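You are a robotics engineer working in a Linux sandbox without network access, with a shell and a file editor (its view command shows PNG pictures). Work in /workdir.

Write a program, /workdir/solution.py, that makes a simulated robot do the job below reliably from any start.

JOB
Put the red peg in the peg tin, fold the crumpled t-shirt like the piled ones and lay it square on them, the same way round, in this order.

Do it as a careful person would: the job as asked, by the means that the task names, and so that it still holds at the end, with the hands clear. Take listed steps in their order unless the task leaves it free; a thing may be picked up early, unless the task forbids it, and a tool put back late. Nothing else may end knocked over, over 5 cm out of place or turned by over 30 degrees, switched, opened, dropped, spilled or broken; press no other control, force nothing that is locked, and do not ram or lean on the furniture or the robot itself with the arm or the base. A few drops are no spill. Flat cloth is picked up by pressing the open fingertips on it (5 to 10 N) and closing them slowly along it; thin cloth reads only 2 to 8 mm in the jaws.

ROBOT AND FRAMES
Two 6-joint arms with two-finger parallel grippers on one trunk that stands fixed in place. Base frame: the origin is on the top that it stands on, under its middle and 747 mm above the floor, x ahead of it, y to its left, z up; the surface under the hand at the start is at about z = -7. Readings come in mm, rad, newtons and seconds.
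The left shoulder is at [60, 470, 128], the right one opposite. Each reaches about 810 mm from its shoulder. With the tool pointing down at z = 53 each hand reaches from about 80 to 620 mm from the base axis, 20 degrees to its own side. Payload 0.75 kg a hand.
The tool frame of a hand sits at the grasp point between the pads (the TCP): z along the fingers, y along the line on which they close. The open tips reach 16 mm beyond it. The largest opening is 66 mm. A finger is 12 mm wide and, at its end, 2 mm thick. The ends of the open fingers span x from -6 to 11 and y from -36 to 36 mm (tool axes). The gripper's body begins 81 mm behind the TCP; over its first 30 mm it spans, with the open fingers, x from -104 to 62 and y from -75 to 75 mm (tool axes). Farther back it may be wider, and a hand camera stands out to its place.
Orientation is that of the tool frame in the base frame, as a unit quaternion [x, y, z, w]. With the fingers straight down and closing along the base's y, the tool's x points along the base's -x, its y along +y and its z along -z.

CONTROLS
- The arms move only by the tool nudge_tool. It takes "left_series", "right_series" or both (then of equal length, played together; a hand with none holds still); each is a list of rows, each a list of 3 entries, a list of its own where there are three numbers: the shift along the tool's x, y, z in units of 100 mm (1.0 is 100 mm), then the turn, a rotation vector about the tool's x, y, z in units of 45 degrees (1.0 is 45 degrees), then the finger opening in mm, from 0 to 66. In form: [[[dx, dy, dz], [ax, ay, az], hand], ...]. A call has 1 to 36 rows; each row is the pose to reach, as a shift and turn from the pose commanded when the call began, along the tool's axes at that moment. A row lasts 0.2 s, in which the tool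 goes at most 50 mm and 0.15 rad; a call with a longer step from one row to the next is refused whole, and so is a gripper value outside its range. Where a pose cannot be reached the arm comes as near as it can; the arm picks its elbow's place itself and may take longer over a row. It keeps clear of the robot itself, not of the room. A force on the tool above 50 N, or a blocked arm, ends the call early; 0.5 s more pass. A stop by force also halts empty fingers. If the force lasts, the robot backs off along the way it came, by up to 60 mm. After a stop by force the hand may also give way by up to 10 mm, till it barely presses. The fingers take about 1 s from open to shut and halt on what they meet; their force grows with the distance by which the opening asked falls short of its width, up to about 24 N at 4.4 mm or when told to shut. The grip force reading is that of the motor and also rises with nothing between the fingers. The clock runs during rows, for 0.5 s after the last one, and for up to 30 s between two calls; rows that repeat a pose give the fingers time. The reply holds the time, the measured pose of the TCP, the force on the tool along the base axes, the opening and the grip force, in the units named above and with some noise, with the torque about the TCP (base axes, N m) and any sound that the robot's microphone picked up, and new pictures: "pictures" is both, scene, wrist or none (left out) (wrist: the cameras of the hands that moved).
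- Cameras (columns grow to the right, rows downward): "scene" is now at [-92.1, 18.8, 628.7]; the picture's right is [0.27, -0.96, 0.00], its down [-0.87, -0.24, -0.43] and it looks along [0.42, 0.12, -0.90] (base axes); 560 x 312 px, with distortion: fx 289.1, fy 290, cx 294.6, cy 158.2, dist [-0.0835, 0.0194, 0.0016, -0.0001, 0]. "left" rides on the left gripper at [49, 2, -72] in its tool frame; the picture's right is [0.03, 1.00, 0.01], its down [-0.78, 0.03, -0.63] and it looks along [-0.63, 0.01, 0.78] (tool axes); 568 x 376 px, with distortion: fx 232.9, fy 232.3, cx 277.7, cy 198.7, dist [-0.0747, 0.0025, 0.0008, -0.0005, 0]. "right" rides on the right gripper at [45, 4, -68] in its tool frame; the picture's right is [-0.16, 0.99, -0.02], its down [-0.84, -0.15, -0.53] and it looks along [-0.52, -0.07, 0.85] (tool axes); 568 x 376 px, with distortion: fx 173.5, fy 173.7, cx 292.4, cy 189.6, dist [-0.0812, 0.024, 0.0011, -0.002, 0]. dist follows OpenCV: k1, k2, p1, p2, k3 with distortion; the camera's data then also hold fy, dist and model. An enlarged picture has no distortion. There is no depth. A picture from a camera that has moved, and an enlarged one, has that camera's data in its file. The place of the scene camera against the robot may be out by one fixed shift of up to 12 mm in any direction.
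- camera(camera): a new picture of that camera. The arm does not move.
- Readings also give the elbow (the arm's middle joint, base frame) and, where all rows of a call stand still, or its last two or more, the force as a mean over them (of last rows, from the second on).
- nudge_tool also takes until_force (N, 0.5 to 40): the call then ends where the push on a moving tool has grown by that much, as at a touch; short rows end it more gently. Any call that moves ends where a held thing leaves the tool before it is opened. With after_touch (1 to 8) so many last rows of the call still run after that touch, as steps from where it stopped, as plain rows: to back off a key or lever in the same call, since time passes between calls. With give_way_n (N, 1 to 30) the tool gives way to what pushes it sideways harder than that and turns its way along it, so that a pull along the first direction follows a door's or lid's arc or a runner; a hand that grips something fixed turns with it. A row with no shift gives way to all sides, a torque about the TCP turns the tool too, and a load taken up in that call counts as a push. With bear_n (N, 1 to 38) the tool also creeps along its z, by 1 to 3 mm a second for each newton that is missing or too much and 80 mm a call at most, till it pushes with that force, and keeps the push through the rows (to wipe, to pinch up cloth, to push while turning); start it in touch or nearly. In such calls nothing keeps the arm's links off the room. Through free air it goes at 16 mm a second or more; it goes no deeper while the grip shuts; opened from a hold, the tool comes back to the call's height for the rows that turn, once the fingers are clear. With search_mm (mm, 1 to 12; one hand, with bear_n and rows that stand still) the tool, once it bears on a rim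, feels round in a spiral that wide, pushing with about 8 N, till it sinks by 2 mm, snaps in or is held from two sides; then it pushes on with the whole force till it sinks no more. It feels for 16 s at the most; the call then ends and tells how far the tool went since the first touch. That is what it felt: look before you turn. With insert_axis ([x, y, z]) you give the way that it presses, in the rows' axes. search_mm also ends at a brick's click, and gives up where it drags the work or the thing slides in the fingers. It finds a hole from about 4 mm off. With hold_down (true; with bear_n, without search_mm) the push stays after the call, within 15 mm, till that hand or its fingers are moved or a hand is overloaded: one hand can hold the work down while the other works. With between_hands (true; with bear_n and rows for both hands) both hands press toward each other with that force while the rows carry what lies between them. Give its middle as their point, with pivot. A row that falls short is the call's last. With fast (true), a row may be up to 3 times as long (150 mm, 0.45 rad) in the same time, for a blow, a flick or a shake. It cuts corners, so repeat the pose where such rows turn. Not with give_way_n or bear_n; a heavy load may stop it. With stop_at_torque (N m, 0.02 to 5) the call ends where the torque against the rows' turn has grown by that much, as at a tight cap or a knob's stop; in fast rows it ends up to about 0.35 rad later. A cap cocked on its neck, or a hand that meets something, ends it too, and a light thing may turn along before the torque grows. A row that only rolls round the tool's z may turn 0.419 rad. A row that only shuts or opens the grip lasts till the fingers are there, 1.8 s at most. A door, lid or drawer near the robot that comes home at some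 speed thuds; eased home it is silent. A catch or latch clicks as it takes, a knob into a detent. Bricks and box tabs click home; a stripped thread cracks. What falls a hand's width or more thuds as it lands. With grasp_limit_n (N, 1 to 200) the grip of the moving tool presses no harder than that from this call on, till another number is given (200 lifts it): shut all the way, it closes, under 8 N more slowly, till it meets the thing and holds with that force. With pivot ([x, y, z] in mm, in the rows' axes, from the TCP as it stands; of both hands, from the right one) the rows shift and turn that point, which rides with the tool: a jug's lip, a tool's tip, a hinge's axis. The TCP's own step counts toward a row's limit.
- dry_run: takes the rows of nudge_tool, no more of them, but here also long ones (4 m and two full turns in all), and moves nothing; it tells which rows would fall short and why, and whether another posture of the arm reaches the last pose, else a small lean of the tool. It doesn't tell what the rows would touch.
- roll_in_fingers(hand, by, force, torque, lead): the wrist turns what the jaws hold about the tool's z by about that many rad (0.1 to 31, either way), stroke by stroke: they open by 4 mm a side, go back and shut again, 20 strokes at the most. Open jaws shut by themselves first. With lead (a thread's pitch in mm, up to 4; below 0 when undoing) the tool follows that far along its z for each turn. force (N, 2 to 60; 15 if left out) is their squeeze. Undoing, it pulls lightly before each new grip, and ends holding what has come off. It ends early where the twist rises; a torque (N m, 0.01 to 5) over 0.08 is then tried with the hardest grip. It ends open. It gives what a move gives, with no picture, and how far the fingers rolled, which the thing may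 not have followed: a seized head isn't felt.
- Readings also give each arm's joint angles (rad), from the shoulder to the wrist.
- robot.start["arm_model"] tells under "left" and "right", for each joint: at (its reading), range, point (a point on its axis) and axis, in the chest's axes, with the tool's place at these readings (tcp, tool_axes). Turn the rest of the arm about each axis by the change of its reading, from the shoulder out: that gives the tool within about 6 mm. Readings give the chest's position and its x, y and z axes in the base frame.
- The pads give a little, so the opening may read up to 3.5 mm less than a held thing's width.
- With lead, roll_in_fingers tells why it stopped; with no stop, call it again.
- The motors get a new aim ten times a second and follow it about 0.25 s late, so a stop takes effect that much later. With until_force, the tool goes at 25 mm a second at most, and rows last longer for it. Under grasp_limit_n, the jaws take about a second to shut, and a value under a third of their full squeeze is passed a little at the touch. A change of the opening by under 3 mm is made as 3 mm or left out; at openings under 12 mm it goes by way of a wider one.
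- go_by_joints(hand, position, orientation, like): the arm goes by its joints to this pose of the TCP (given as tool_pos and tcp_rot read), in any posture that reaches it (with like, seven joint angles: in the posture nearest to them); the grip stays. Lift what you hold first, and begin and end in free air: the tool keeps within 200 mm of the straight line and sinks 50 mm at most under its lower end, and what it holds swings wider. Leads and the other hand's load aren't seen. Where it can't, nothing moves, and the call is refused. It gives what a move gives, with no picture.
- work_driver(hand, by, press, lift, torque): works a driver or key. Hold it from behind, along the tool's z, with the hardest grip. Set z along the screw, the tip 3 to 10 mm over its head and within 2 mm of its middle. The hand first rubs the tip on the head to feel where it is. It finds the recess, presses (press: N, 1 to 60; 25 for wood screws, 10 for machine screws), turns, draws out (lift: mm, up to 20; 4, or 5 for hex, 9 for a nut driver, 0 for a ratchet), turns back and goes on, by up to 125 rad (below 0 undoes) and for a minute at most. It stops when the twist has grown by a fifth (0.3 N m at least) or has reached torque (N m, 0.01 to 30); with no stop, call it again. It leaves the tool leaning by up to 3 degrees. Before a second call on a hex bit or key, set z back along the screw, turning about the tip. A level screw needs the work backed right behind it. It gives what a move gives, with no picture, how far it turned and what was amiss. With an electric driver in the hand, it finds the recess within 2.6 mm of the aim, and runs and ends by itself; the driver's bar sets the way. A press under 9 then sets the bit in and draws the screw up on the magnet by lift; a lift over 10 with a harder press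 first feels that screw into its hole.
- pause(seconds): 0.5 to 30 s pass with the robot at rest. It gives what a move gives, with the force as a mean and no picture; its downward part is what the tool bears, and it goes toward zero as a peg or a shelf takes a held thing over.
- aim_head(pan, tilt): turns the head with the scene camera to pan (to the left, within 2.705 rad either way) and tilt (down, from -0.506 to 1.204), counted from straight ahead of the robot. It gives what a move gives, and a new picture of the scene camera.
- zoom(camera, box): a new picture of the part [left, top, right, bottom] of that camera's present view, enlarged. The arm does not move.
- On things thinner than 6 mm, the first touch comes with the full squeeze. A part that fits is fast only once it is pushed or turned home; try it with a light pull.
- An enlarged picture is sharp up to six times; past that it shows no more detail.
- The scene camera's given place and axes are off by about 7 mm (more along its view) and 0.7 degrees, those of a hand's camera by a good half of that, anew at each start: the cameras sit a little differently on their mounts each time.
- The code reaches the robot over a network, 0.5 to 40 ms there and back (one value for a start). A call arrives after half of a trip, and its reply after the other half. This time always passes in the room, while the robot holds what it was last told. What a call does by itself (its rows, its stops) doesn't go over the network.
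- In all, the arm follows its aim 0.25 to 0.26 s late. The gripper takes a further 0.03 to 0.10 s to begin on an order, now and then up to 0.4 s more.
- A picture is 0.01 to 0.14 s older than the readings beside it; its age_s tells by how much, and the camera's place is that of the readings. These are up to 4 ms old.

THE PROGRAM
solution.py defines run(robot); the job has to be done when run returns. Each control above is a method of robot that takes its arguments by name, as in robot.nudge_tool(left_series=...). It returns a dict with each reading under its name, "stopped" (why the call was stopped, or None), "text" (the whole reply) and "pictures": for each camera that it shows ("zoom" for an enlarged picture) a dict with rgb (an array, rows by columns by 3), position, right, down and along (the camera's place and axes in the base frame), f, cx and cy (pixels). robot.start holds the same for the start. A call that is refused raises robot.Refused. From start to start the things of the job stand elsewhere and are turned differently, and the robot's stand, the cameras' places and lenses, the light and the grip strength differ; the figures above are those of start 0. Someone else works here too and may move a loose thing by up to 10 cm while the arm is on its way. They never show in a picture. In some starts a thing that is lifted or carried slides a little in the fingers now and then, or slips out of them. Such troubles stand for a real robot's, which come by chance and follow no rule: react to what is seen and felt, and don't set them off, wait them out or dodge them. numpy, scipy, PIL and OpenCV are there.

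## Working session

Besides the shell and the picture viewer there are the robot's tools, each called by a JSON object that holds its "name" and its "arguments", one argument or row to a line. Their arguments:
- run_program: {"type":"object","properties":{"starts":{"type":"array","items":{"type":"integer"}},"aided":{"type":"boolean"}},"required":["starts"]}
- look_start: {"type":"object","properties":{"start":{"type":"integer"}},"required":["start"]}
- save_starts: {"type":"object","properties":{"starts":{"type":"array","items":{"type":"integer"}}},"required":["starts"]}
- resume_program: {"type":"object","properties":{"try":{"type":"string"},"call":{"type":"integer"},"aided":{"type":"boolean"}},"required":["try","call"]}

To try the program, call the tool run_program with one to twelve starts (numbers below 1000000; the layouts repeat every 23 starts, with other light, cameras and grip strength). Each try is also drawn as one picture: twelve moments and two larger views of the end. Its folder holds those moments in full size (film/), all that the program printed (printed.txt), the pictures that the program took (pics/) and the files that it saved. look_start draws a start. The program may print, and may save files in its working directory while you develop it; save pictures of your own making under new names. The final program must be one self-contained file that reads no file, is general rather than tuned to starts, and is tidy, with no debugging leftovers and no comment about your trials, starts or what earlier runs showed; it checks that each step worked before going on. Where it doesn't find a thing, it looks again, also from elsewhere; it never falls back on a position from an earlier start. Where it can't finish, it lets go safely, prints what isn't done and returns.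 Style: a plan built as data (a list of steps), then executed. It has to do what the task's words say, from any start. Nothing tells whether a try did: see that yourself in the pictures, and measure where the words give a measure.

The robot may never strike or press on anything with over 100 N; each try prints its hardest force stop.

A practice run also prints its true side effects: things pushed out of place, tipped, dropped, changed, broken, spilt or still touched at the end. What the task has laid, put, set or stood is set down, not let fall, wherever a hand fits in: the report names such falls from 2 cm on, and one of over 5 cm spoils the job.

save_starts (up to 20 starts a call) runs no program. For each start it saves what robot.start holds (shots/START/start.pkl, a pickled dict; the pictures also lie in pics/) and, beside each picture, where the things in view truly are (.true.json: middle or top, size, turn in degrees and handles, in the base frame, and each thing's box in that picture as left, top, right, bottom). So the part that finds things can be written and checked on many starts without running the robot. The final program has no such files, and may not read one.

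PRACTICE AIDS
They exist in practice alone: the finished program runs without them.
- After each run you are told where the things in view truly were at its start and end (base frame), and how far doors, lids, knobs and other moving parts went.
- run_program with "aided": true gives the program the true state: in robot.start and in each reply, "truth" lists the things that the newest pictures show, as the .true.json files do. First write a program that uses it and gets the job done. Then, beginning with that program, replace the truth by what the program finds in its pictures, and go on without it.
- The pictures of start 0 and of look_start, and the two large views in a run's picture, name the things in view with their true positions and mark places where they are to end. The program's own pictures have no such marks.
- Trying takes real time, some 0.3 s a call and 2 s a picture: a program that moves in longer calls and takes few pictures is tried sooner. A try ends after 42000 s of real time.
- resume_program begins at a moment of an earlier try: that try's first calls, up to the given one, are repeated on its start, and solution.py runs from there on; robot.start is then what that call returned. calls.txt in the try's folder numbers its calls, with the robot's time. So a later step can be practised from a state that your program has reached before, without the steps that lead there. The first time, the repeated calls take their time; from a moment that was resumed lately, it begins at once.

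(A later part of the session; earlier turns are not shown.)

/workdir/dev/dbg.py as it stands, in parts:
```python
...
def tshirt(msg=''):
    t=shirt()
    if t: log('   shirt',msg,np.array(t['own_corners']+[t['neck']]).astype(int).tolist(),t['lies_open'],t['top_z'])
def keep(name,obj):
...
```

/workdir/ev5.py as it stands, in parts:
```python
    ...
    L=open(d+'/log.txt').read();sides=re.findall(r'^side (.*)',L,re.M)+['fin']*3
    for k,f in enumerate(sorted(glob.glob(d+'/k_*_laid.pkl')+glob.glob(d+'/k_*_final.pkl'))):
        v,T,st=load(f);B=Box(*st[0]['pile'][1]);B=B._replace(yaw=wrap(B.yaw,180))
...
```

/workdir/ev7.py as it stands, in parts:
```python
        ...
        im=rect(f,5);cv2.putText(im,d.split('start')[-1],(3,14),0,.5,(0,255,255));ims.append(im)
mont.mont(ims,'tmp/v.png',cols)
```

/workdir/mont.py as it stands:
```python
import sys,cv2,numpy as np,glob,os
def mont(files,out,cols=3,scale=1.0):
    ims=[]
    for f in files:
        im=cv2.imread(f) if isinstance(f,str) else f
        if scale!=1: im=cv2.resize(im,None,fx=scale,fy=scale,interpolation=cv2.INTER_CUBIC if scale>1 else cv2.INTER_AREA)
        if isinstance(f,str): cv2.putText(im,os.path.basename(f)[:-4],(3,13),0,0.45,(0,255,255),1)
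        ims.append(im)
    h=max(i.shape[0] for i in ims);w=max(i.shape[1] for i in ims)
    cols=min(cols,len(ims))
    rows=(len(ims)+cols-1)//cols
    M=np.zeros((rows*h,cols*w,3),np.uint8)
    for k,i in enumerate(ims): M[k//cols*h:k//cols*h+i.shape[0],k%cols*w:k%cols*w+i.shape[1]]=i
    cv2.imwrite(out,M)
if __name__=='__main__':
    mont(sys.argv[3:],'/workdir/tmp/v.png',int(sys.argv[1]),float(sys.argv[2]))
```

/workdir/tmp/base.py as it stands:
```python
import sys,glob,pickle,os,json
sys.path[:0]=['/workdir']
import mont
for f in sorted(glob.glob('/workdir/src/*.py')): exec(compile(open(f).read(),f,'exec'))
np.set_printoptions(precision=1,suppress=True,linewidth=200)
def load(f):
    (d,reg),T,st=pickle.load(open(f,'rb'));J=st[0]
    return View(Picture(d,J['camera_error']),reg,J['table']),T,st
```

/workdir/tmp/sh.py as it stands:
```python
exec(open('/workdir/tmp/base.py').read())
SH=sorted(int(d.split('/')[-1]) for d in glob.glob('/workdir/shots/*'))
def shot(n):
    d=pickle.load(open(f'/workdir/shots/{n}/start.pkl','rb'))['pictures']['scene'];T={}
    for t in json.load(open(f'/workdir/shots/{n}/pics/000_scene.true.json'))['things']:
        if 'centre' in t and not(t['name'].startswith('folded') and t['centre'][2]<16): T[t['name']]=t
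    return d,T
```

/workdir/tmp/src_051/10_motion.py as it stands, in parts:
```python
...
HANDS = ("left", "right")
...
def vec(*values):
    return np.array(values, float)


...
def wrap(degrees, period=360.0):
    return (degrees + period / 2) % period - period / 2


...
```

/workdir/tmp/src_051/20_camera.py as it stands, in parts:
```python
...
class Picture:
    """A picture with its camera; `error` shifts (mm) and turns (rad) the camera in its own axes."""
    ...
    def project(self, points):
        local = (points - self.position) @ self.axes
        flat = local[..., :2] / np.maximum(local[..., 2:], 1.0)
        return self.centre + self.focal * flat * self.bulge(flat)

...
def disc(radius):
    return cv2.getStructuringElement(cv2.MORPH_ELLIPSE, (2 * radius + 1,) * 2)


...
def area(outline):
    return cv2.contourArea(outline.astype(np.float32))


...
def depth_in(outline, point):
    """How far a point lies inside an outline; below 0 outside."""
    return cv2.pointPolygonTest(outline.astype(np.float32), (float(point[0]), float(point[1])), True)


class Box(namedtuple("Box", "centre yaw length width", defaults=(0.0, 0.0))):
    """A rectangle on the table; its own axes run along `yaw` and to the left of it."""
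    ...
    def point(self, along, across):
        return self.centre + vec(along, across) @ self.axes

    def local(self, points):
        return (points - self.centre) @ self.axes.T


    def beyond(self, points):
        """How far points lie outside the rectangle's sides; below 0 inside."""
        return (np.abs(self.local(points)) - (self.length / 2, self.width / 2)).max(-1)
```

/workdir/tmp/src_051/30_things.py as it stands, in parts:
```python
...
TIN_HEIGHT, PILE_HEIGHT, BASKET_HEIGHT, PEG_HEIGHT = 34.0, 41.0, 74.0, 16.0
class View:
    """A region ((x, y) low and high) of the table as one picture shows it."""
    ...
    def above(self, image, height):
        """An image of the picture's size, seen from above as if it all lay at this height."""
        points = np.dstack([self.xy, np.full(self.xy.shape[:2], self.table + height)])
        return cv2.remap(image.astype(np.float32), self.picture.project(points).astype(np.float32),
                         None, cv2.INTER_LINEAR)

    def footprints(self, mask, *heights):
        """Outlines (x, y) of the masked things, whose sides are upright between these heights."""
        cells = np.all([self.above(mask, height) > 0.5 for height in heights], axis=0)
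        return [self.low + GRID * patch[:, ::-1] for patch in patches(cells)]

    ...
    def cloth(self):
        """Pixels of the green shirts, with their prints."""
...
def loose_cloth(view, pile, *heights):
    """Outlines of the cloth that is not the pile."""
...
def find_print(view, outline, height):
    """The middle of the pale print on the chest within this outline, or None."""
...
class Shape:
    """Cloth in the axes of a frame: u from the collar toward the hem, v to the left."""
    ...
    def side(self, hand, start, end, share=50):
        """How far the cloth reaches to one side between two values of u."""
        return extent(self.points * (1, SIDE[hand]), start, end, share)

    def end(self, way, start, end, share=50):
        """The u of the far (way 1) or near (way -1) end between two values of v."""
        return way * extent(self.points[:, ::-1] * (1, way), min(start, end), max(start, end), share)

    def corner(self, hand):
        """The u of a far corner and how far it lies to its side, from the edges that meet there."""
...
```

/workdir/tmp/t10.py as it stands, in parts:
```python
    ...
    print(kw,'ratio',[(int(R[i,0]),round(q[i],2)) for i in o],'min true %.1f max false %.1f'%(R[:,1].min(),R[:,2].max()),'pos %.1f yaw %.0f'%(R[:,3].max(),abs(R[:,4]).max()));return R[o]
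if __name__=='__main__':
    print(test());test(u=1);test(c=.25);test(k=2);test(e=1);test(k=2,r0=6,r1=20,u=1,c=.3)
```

```bash
cd /workdir && cat tmp/mock.py; python3 - <<'E'
exec(open('/workdir/tmp/sh.py').read())
for n in range(23):
    d,T=shot(n)
    print(n,*[(k[:9],np.array(t['centre'][:2]).astype(int).tolist(),t.get('yaw'))+((t.get('size'),) if n==0 else ()) for k,t in T.items() if 'basket' in k or 'tin' in k or 'folded' in k])
for d in sorted(glob.glob('runs/051_start*')):
    fs=sorted(glob.glob(d+'/k_*_lay_on_pile.pkl'))
    if not fs: continue
    v,T,st=load(fs[-1]);B=Box(*st[0]['shirt'][1]);b=st[0]['basket']
    print(d[-3:],int(d[-3:])%23,np.round(B.centre),B.yaw,'block in basket',round(depth_in(b,B.point(180+134,102))))
E
```

```text
exec(open('/workdir/tmp/base.py').read())
import traceback
V=dict(drapes=[{}],smooth=1);log=print;top=lambda *a,**k:None
src=open('/workdir/dev/dbg.py').read();exec(src[src.index('def profile'):])
class Fake:
    class Refused(Exception): pass
    def __init__(s): s.start=pickle.load(open('/workdir/shots/0/start.pkl','rb'));s.r=dict(s.start,stopped=None,text='');s.J=None
    def pause(s,**k): return s.r
    def dry_run(s,**k): return dict(s.r,text='all rows can be reached')
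    def nudge_tool(s,**k):
        r=dict(s.r);A=s.J.arms;B={}
        for h in HANDS:
            if h+'_series' not in k: continue
            P,R=vec(*s.r[h+'_tool_pos']),Rotation.from_quat(s.r[h+'_tcp_rot']);Q=[];lp=P
            for d,a,o in k[h+'_series']:
                p=P+R.apply(vec(*d)*100);q=R*Rotation.from_rotvec(vec(*a)*np.pi/4);assert np.linalg.norm(p-lp)<50;lp=p
                t=p+TIP*q.apply(UP);Q.append(A.posture(h,t,q)+(trunk_gap(t,q),));B.setdefault(h,[]).append(t+q.apply(HAND_BALLS[:,:3]))
            Q=np.array(Q);r[h+'_tool_pos']=p;r[h+'_tcp_rot']=q.as_quat();r[h+"_opening"]=max(o,8);r[h+'_contact_force']=[0,0,0]
            if V.get('all') or Q[:,4].min()<10 or Q[:,0].max()>0.992 or len(Q)>1 and abs(np.diff(Q[:,1:4],axis=0)).max()>0.35 or abs(Q[:,1]).max()>2.4 or Q[:,2].min()<0.3 or abs(Q[:,3]).max()>2.8:
                print('  !',[f'{f.name}:{f.lineno}' for f in traceback.extract_stack() if 'src/' in f.filename][:2],h,p.round(),'str %.3f roll %.2f bend %.2f spin %.2f'%(Q[:,0].max(),abs(Q[:,1]).max(),Q[:,2].min(),abs(Q[:,3]).max()),'trunk',round(Q[:,4].min()),'step %.2f'%(abs(np.diff(Q[:,1:4],axis=0)).max() if len(Q)>1 else 0))
        if len(B)==2:
            g=(np.linalg.norm(np.array(B['left'])[:,:,None]-np.array(B['right'])[:,None],axis=-1)-HAND_BALLS[:,3:]-HAND_BALLS[:,3]).min()
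            if g<20: print('  !! hands',round(g),[f'{f.name}:{f.lineno}' for f in traceback.extract_stack() if 'src/' in f.filename][:2])
        s.r=r;return r

FLAT=np.array([(-222,155),(25,155),(15,200),(107,235),(172,156),(222,53),(210,0)],float);FLAT=np.vstack([FLAT,FLAT[-2::-1]*(1,-1)])-(40,0)
HALF=np.array([(0,155),(25,155),(15,200),(107,235),(172,156),(222,155)],float);HALF=np.vstack([HALF,HALF[::-1]*(1,-1)])
SLV=np.array([(-40,235),(30,235),(40,155),(280,155)],float);SLV=np.vstack([SLV,SLV[::-1]*(1,-1)])
def dense(P): return np.vstack([np.linspace(a,b,int(np.linalg.norm(a-b)/1.5),endpoint=False) for a,b in zip(P,np.roll(P,-1,0))])
def layout(n):
    T={}
    for f in glob.glob(f'/workdir/shots/{n}/pics/*.true.json'):
        for t in json.load(open(f))['things']:
            if 'centre' in t and not(t['name'].startswith('folded') and t['centre'][2]<16): T[t['name']]=t
    b=lambda k:Box(vec(*T[k]['centre'][:2]),T[k]['yaw'],*T[k]['size'][:2]) if k in T else None
    p=b('folded green t-shirt') or Box(vec(0,-190),-90,0,0);bk=b('washing basket')
    return Box(p.centre,p.yaw+90,222,183),b('peg tin'),None if bk is None else bk.outline
def mock(n,steps):
    global see_shirt,find_pile,see_face
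    R=Fake();J=R.J=Job(R);J.pile,J.tin,J.basket=layout(n);J.view=J.check_unmoved=lambda *a,**k:None;find_pile=lambda v:J.pile
    J.park();J.arms.grip(HANDS,0)
    for step,P in steps:
        see_shirt=lambda *a,**k:[J.shirt.centre+dense(P)@J.shirt.axes]
        see_face=lambda *a:(see_shirt(),J.shirt.point(50 if P is FLAT else 95,0))
        try: step(J)
        except Trouble as e: print('TROUBLE',step.__name__,e);J.park()
        if V.get('all'): print('==',step.__name__,J.shirt)
0 ('peg tin', [259, -184], -94.0, [137.0, 76.0, 34.0]) ('washing b', [462, 547], 11.0, [310.0, 258.0, 74.0]) ('folded gr', [36, -235], -93.0, [189.0, 229.0, 21.0])
1 ('peg tin', [337, -160], -117.0) ('folded gr', [8, -235], -95.0) ('washing b', [464, 498], 42.0)
2 ('peg tin', [360, -199], -96.0) ('washing b', [375, 636], 4.0) ('folded gr', [103, -227], -89.0)
3 ('peg tin', [232, -255], -103.0) ('folded gr', [20, -204], -93.0) ('washing b', [457, 578], -13.0)
4 ('peg tin', [311, -159], -94.0) ('washing b', [414, 529], 35.0) ('folded gr', [35, -241], -91.0)
5 ('peg tin', [283, -207], -105.0) ('folded gr', [39, -248], -84.0) ('washing b', [364, 581], -55.0)
6 ('washing b', [375, 583], 6.0) ('peg tin', [231, -192], -62.0)
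7 ('peg tin', [268, -249], -118.0) ('folded gr', [19, -199], -93.0)
8 ('peg tin', [306, -216], -92.0) ('folded gr', [67, -242], -87.0)
9 ('peg tin', [318, -135], -61.0) ('washing b', [497, 622], 2.0) ('folded gr', [57, -188], -90.0)
10 ('peg tin', [361, -244], -70.0) ('folded gr', [51, -199], -93.0)
11 ('peg tin', [301, -204], -103.0) ('folded gr', [54, -195], -96.0)
12 ('peg tin', [325, -128], -77.0) ('folded gr', [32, -235], -97.0) ('washing b', [495, 568], 11.0)
13 ('peg tin', [234, -275], -106.0) ('washing b', [459, 440], -22.0) ('folded gr', [-18, -229], -91.0)
14 ('peg tin', [333, -197], -96.0) ('folded gr', [94, -218], -92.0)
15 ('peg tin', [349, -167], -108.0) ('folded gr', [54, -225], -89.0) ('washing b', [461, 556], -3.0)
16 ('peg tin', [323, -153], -83.0) ('folded gr', [29, -180], -97.0) ('washing b', [478, 528], 3.0)
17 ('peg tin', [338, -138], -73.0) ('washing b', [491, 604], -3.0) ('folded gr', [56, -254], -91.0)
18 ('peg tin', [384, -84], -76.0) ('folded gr', [61, -244], -88.0) ('washing b', [455, 585], -23.0)
19 ('peg tin', [304, -222], -101.0) ('folded gr', [0, -231], -86.0)
20 ('peg tin', [317, -199], -94.0) ('folded gr', [39, -232], -95.0)
21 ('peg tin', [322, -197], -95.0) ('folded gr', [12, -225], -82.0) ('washing b', [365, 543], 35.0)
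22 ('peg tin', [325, -211], -71.0) ('folded gr', [67, -216], -84.0) ('washing b', [423, 569], 5.0)
340 18 [195.  65.] 53 block in basket -90
362 17 [200.  60.] 53 block in basket -58
367 22 [225.  35.] 50 block in basket -98
379 11 [225.  35.] 50 block in basket -22
460 0 [225.  35.] 50 block in basket -20
480 20 [225.  35.] 50 block in basket -47
487 4 [225.  35.] 50 block in basket 20
494 11 [225.  35.] 50 block in basket -8
500 17 [200.  60.] 53 block in basket -69
501 18 [195.  65.] 53 block in basket -114
505 22 [225.  35.] 50 block in basket -73
```

```bash
cd /workdir && ls runs/051_start460/pics | tail -22 | tr '\n' ' '; cat runs/051_start460/pics/$(ls runs/051_start460/pics | grep json | tail -4 | head -1); cat > tmp/t14.py <<'E'
exec(open('/workdir/tmp/base.py').read())
def reference(d):
    # the zoom picture taken just before the last lay_on_pile view
    v,T,st=load(sorted(glob.glob(d+'/k_*_lay_on_pile.pkl'))[-1]);fs=sorted(glob.glob(d+'/pics/*zoom*.json'));js=[json.load(open(f)) for f in fs]
    k=max(i for i,j in enumerate(js) if abs(j['f']-v.picture.data['f'])<.2 and abs(j['cx']-v.picture.data['cx'])<.2 and np.abs(vec(*j['along'])-v.picture.data['along']).max()<2e-3)-1
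    j=dict(js[k],rgb=cv2.imread(fs[k][:-4]+'png')[:,:,::-1]);return Picture(j,st[0]['camera_error'])
if __name__=='__main__':
  ims=[]
  for d in sorted(glob.glob('runs/051_start*')):
    fs=sorted(glob.glob(d+'/k_*_final.pkl'))
    if not fs: continue
    v,T,st=load(fs[-1]);r=View(reference(d),(v.low,v.xy[-1,-1]+1),v.table)
    a,b=v.above(v.green,41),r.above(r.green,41)
    D=a-b
    im=np.hstack([v.above(v.picture.rgb[:,:,::-1],41).astype('uint8')[25:230,35:220],cv2.cvtColor(np.clip(128+D*900,0,255).astype('uint8'),8)[25:230,35:220]]);cv2.putText(im,d[-3:],(3,14),0,.5,(0,255,255));ims.append(im)
  mont.mont(ims,'tmp/v.png',4)
E
python3 tmp/t14.py
```

```text
126_zoom.json 126_zoom.png 136_zoom.json 136_zoom.png 144_zoom.json 144_zoom.png 145_zoom.json 145_zoom.png 149_zoom.json 149_zoom.png 157_zoom.json 157_zoom.png 161_zoom.json 161_zoom.png 164_zoom.json 164_zoom.png 170_zoom.json 170_zoom.png 173_left.json 173_left.png 174_zoom.json 174_zoom.png {"position": [-95.7, -0.0, 624.1], "right": [0.0001, -1.0, 0.0], "down": [-0.9279, -0.0001, -0.3728], "along": [0.3728, 0.0, -0.9279], "f": 471.9, "cx": 66.2, "cy": 51.4, "age_s": 0.051}
```

View /workdir/tmp/v.png

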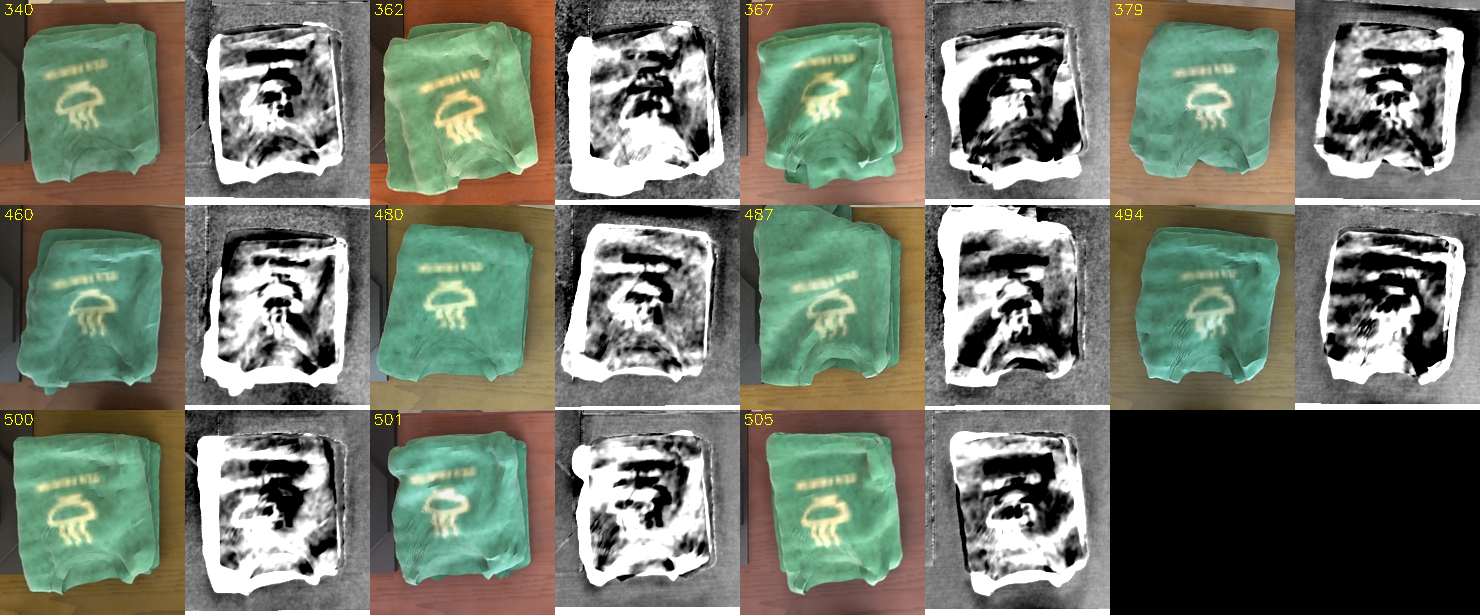

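```bash
cd /workdir && cat > tmp/t15.py <<'E'
exec(open('/workdir/tmp/base.py').read())
ims=[];rows=[]
for f in sorted(glob.glob('runs/04[39]_*/k_*_lay_by_hem.pkl')+glob.glob('runs/05*/k_*_lay_by_hem.pkl')):
    v,T,st=load(f);B=Box(*st[0]['shirt'][1]);P=Box(*st[0]['pile'][1]);o=loose_cloth(v,P,3)[:1];sh=Shape(o,B)
    c={h:vec(*sh.corner(h)) for h in HANDS};t=B.local(np.array(T['green t-shirt']['own_corners'])[:,:2])
    ok=t[0,0]>150 and t[1,0]>150
    ends=[sh.end(1,a-15,a+15) for a in (100,50,0,-50,-100)];e=np.median(ends)
    rows.append((ok,f[5:18],round(area(o[0])/1000),*np.round(c['left']),*np.round(c['right']),np.ptp(ends).round(),*[round(np.nan_to_num(sh.side(h,e-150,e-120))) for h in HANDS],find_print(v,o[0],7) is not None))
    if not ok or len(ims)<6: 
        g=2.4;U,W=np.meshgrid(np.arange(380,-110,-g),np.arange(285,-285,-g),indexing='ij');Q=np.dstack([B.centre+np.dstack([U,W])@B.axes,np.full(U.shape,v.table+5)])
        im=cv2.remap(v.picture.rgb[:,:,::-1].copy(),v.picture.project(Q).astype('float32'),None,1);cv2.putText(im,f[5:18],(3,14),0,.5,(0,255,255));ims.append(im)
A=np.array([r[2:] for r in rows if r[0]],float);print(len(A),'area Lu Lv Ru Rv ptp sideL sideR print');print(np.percentile(A,(0,5,50,95,100),axis=0));print(np.percentile(A[:,2]+A[:,4],(0,5,50,95,100)),np.percentile(A[:,1]-A[:,3],(0,5,50,95,100)))
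for r in rows:
    if not r[0]: print(*r[1:])
mont.mont(ims,'tmp/v.png',6)
E
python3 tmp/t15.py
```

```text
42 area Lu Lv Ru Rv ptp sideL sideR print
[[ 96.  235.  130.  232.  103.    4.  133.  119.    0. ]
 [101.  250.2 132.2 240.2 107.1   7.  139.1 125.    0. ]
 [109.  276.  171.5 294.5 132.5  19.5 175.5 138.5   0. ]
 [118.  294.9 198.7 321.9 169.7  34.  195.8 169.9   0. ]
 [120.  300.  205.  325.  174.   40.  202.  176.    0. ]]
[296. 297. 304. 309. 314.] [-48.  -44.9 -20.   26.4  53. ]
049_start246/ 59 136.0 218.0 34.0 220.0 68.0 196 223 False
049_start367/ 54 12.0 217.0 100.0 177.0 126.0 214 233 False
049_start379/ 63 39.0 255.0 65.0 210.0 75.0 255 181 False
051_start488/ 88 197.0 142.0 256.0 97.0 49.0 216 122 True
051_start488/ 90 263.0 121.0 320.0 117.0 60.0 191 121 False
051_start488/ 100 292.0 134.0 255.0 118.0 39.0 118 184 False
051_start488/ 96 332.0 141.0 276.0 107.0 73.0 144 167 False
```

View /workdir/tmp/v.png

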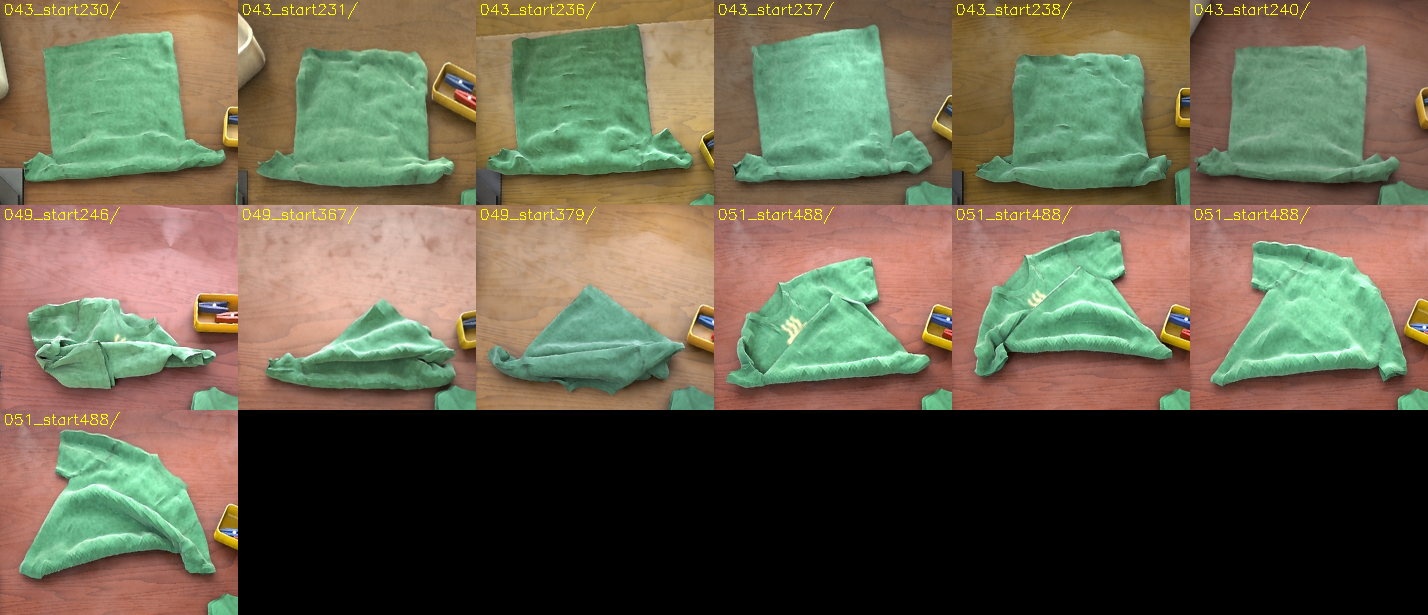

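```bash
cd /workdir && cat > tmp/t16.py <<'E'
exec(open('/workdir/tmp/base.py').read())
R=[]
for f in sorted(sum([glob.glob(f'runs/{r}_*/k_*_final.pkl') for r in sys.argv[1:]],[])):
    v,T,st=load(f);P=Box(*st[0]['pile'][1]);P=P._replace(yaw=wrap(P.yaw,180))
    o=v.footprints(v.cloth(),PILE_HEIGHT+22)[:1];sh=Shape(o,P);ch=find_print(v,o[0],PILE_HEIGHT+26);ch=P.local(ch) if ch is not None else vec(0,0)
    s=T['green t-shirt'];top=s['top_z']-T['folded green t-shirt']['foot_top_z'][1];c=P.local(np.array(s['corners'])[:,:2]);n=P.local(vec(*s['neck'][:2]))
    g=v.above(v.blue,PILE_HEIGHT+26);ins=(P.beyond(v.xy)<-28);t=v.above(v.red-v.blue,PILE_HEIGHT+26);ink=cv2.dilate((t>np.median(t[ins])+0.08).astype('uint8'),disc(3))>0;m=(ins&~ink).astype('float32')
    bl=lambda s:cv2.GaussianBlur(g*m,(0,0),s)/(cv2.GaussianBlur(m,(0,0),s)+1e-4)
    rough=1000*(bl(3)-bl(25))[m>0].std()
    R.append([sh.side('right',-90,90,100),sh.side('right',-80,-10),sh.side('right',10,80),-c[:,1].min(),sh.end(1,-90,90,100),c[:,0].max(),-sh.end(-1,-90,90,100),-c[:,0].min(),sh.side('left',-90,90,100),c[:,1].max(),*ch,*n,rough,top,s['lies_open']*100])
    print(f[5:8],f[14:17],'R %d (%d %d) t%d | F %d t%d | B %d t%d | L %d t%d | chest %d %d neck %d %d | rough %d top %d open %d'%tuple(np.round(R[-1])))
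R=np.array(R);print(np.round(100*np.corrcoef(R[:,14],R[:,15])[0,1]),np.round(100*np.corrcoef(R[:,11],R[:,13])[0,1]));print(np.median(R,0))
E
python3 tmp/t16.py 050 051
```

```text
050 233 R 93 (76 92) t83 | F 121 t106 | B 111 t112 | L 101 t95 | chest -4 -1 neck 87 2 | rough 51 top 49 open 26
050 246 R 83 (77 82) t80 | F 106 t89 | B 117 t118 | L 109 t106 | chest -13 3 neck 91 9 | rough 75 top 49 open 27
050 310 R 84 (76 82) t61 | F 110 t109 | B 117 t112 | L 107 t99 | chest -26 5 neck 80 16 | rough 106 top 45 open 27
050 340 R 78 (74 76) t67 | F 111 t103 | B 131 t136 | L 106 t91 | chest -7 -1 neck 75 15 | rough 73 top 38 open 25
050 362 R 116 (108 75) t132 | F 136 t112 | B 186 t167 | L 112 t105 | chest -4 20 neck 105 42 | rough 121 top 37 open 37
050 367 R 109 (103 96) t89 | F 104 t99 | B 113 t99 | L 105 t84 | chest -9 -12 neck 95 -5 | rough 127 top 49 open 25
050 379 R 76 (71 75) t69 | F 102 t84 | B 128 t123 | L 115 t114 | chest -34 22 neck 71 -1 | rough 83 top 49 open 26
050 389 R 94 (83 90) t84 | F 114 t106 | B 107 t105 | L 106 t91 | chest -9 4 neck 102 4 | rough 94 top 49 open 26
050 460 R 100 (74 96) t64 | F 126 t127 | B 112 t103 | L 110 t94 | chest -8 11 neck 108 18 | rough 116 top 53 open 27
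050 473 R 98 (93 97) t97 | F 118 t103 | B 113 t116 | L 105 t86 | chest -11 -7 neck 99 4 | rough 74 top 47 open 28
050 479 R 94 (89 92) t94 | F 112 t92 | B 112 t114 | L 104 t91 | chest -11 -8 neck 88 5 | rough 67 top 45 open 27
050 480 R 95 (87 91) t76 | F 111 t106 | B 118 t115 | L 104 t84 | chest -16 -10 neck 91 1 | rough 57 top 36 open 26
051 340 R 91 (89 86) t77 | F 113 t109 | B 112 t116 | L 104 t95 | chest -12 -8 neck 95 12 | rough 62 top 38 open 26
051 362 R 104 (102 100) t98 | F 133 t113 | B 116 t119 | L 118 t114 | chest 7 5 neck 108 32 | rough 90 top 45 open 31
051 367 R 97 (91 91) t83 | F 121 t115 | B 113 t94 | L 103 t85 | chest -20 3 neck 80 -9 | rough 119 top 55 open 26
051 379 R 93 (86 91) t63 | F 112 t106 | B 113 t111 | L 111 t108 | chest -14 15 neck 91 24 | rough 67 top 44 open 27
051 460 R 97 (79 92) t52 | F 130 t124 | B 112 t104 | L 108 t97 | chest -9 6 neck 98 13 | rough 90 top 59 open 26
051 480 R 108 (92 104) t94 | F 112 t96 | B 116 t113 | L 103 t90 | chest -19 -9 neck 96 1 | rough 51 top 38 open 28
051 487 R 106 (98 95) t88 | F 116 t105 | B 159 t144 | L 108 t97 | chest -6 5 neck 79 32 | rough 98 top 44 open 30
051 494 R 90 (83 83) t52 | F 111 t105 | B 114 t112 | L 113 t101 | chest -9 19 neck 92 26 | rough 115 top 40 open 26
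051 500 R 105 (104 97) t90 | F 118 t110 | B 114 t110 | L 108 t89 | chest -3 -18 neck 100 5 | rough 106 top 45 open 27
051 501 R 94 (88 89) t77 | F 100 t104 | B 113 t119 | L 105 t92 | chest -17 -15 neck 88 -15 | rough 124 top 57 open 24
051 505 R 77 (75 74) t69 | F 112 t107 | B 122 t116 | L 104 t94 | chest -3 1 neck 103 0 | rough 68 top 53 open 26
33.0 60.0
[ 94.3  87.5  90.6  80.3 112.4 105.6 113.6 113.9 105.8  94.3  -9.5   2.6  91.6   4.8  89.9  45.   26. ]
```

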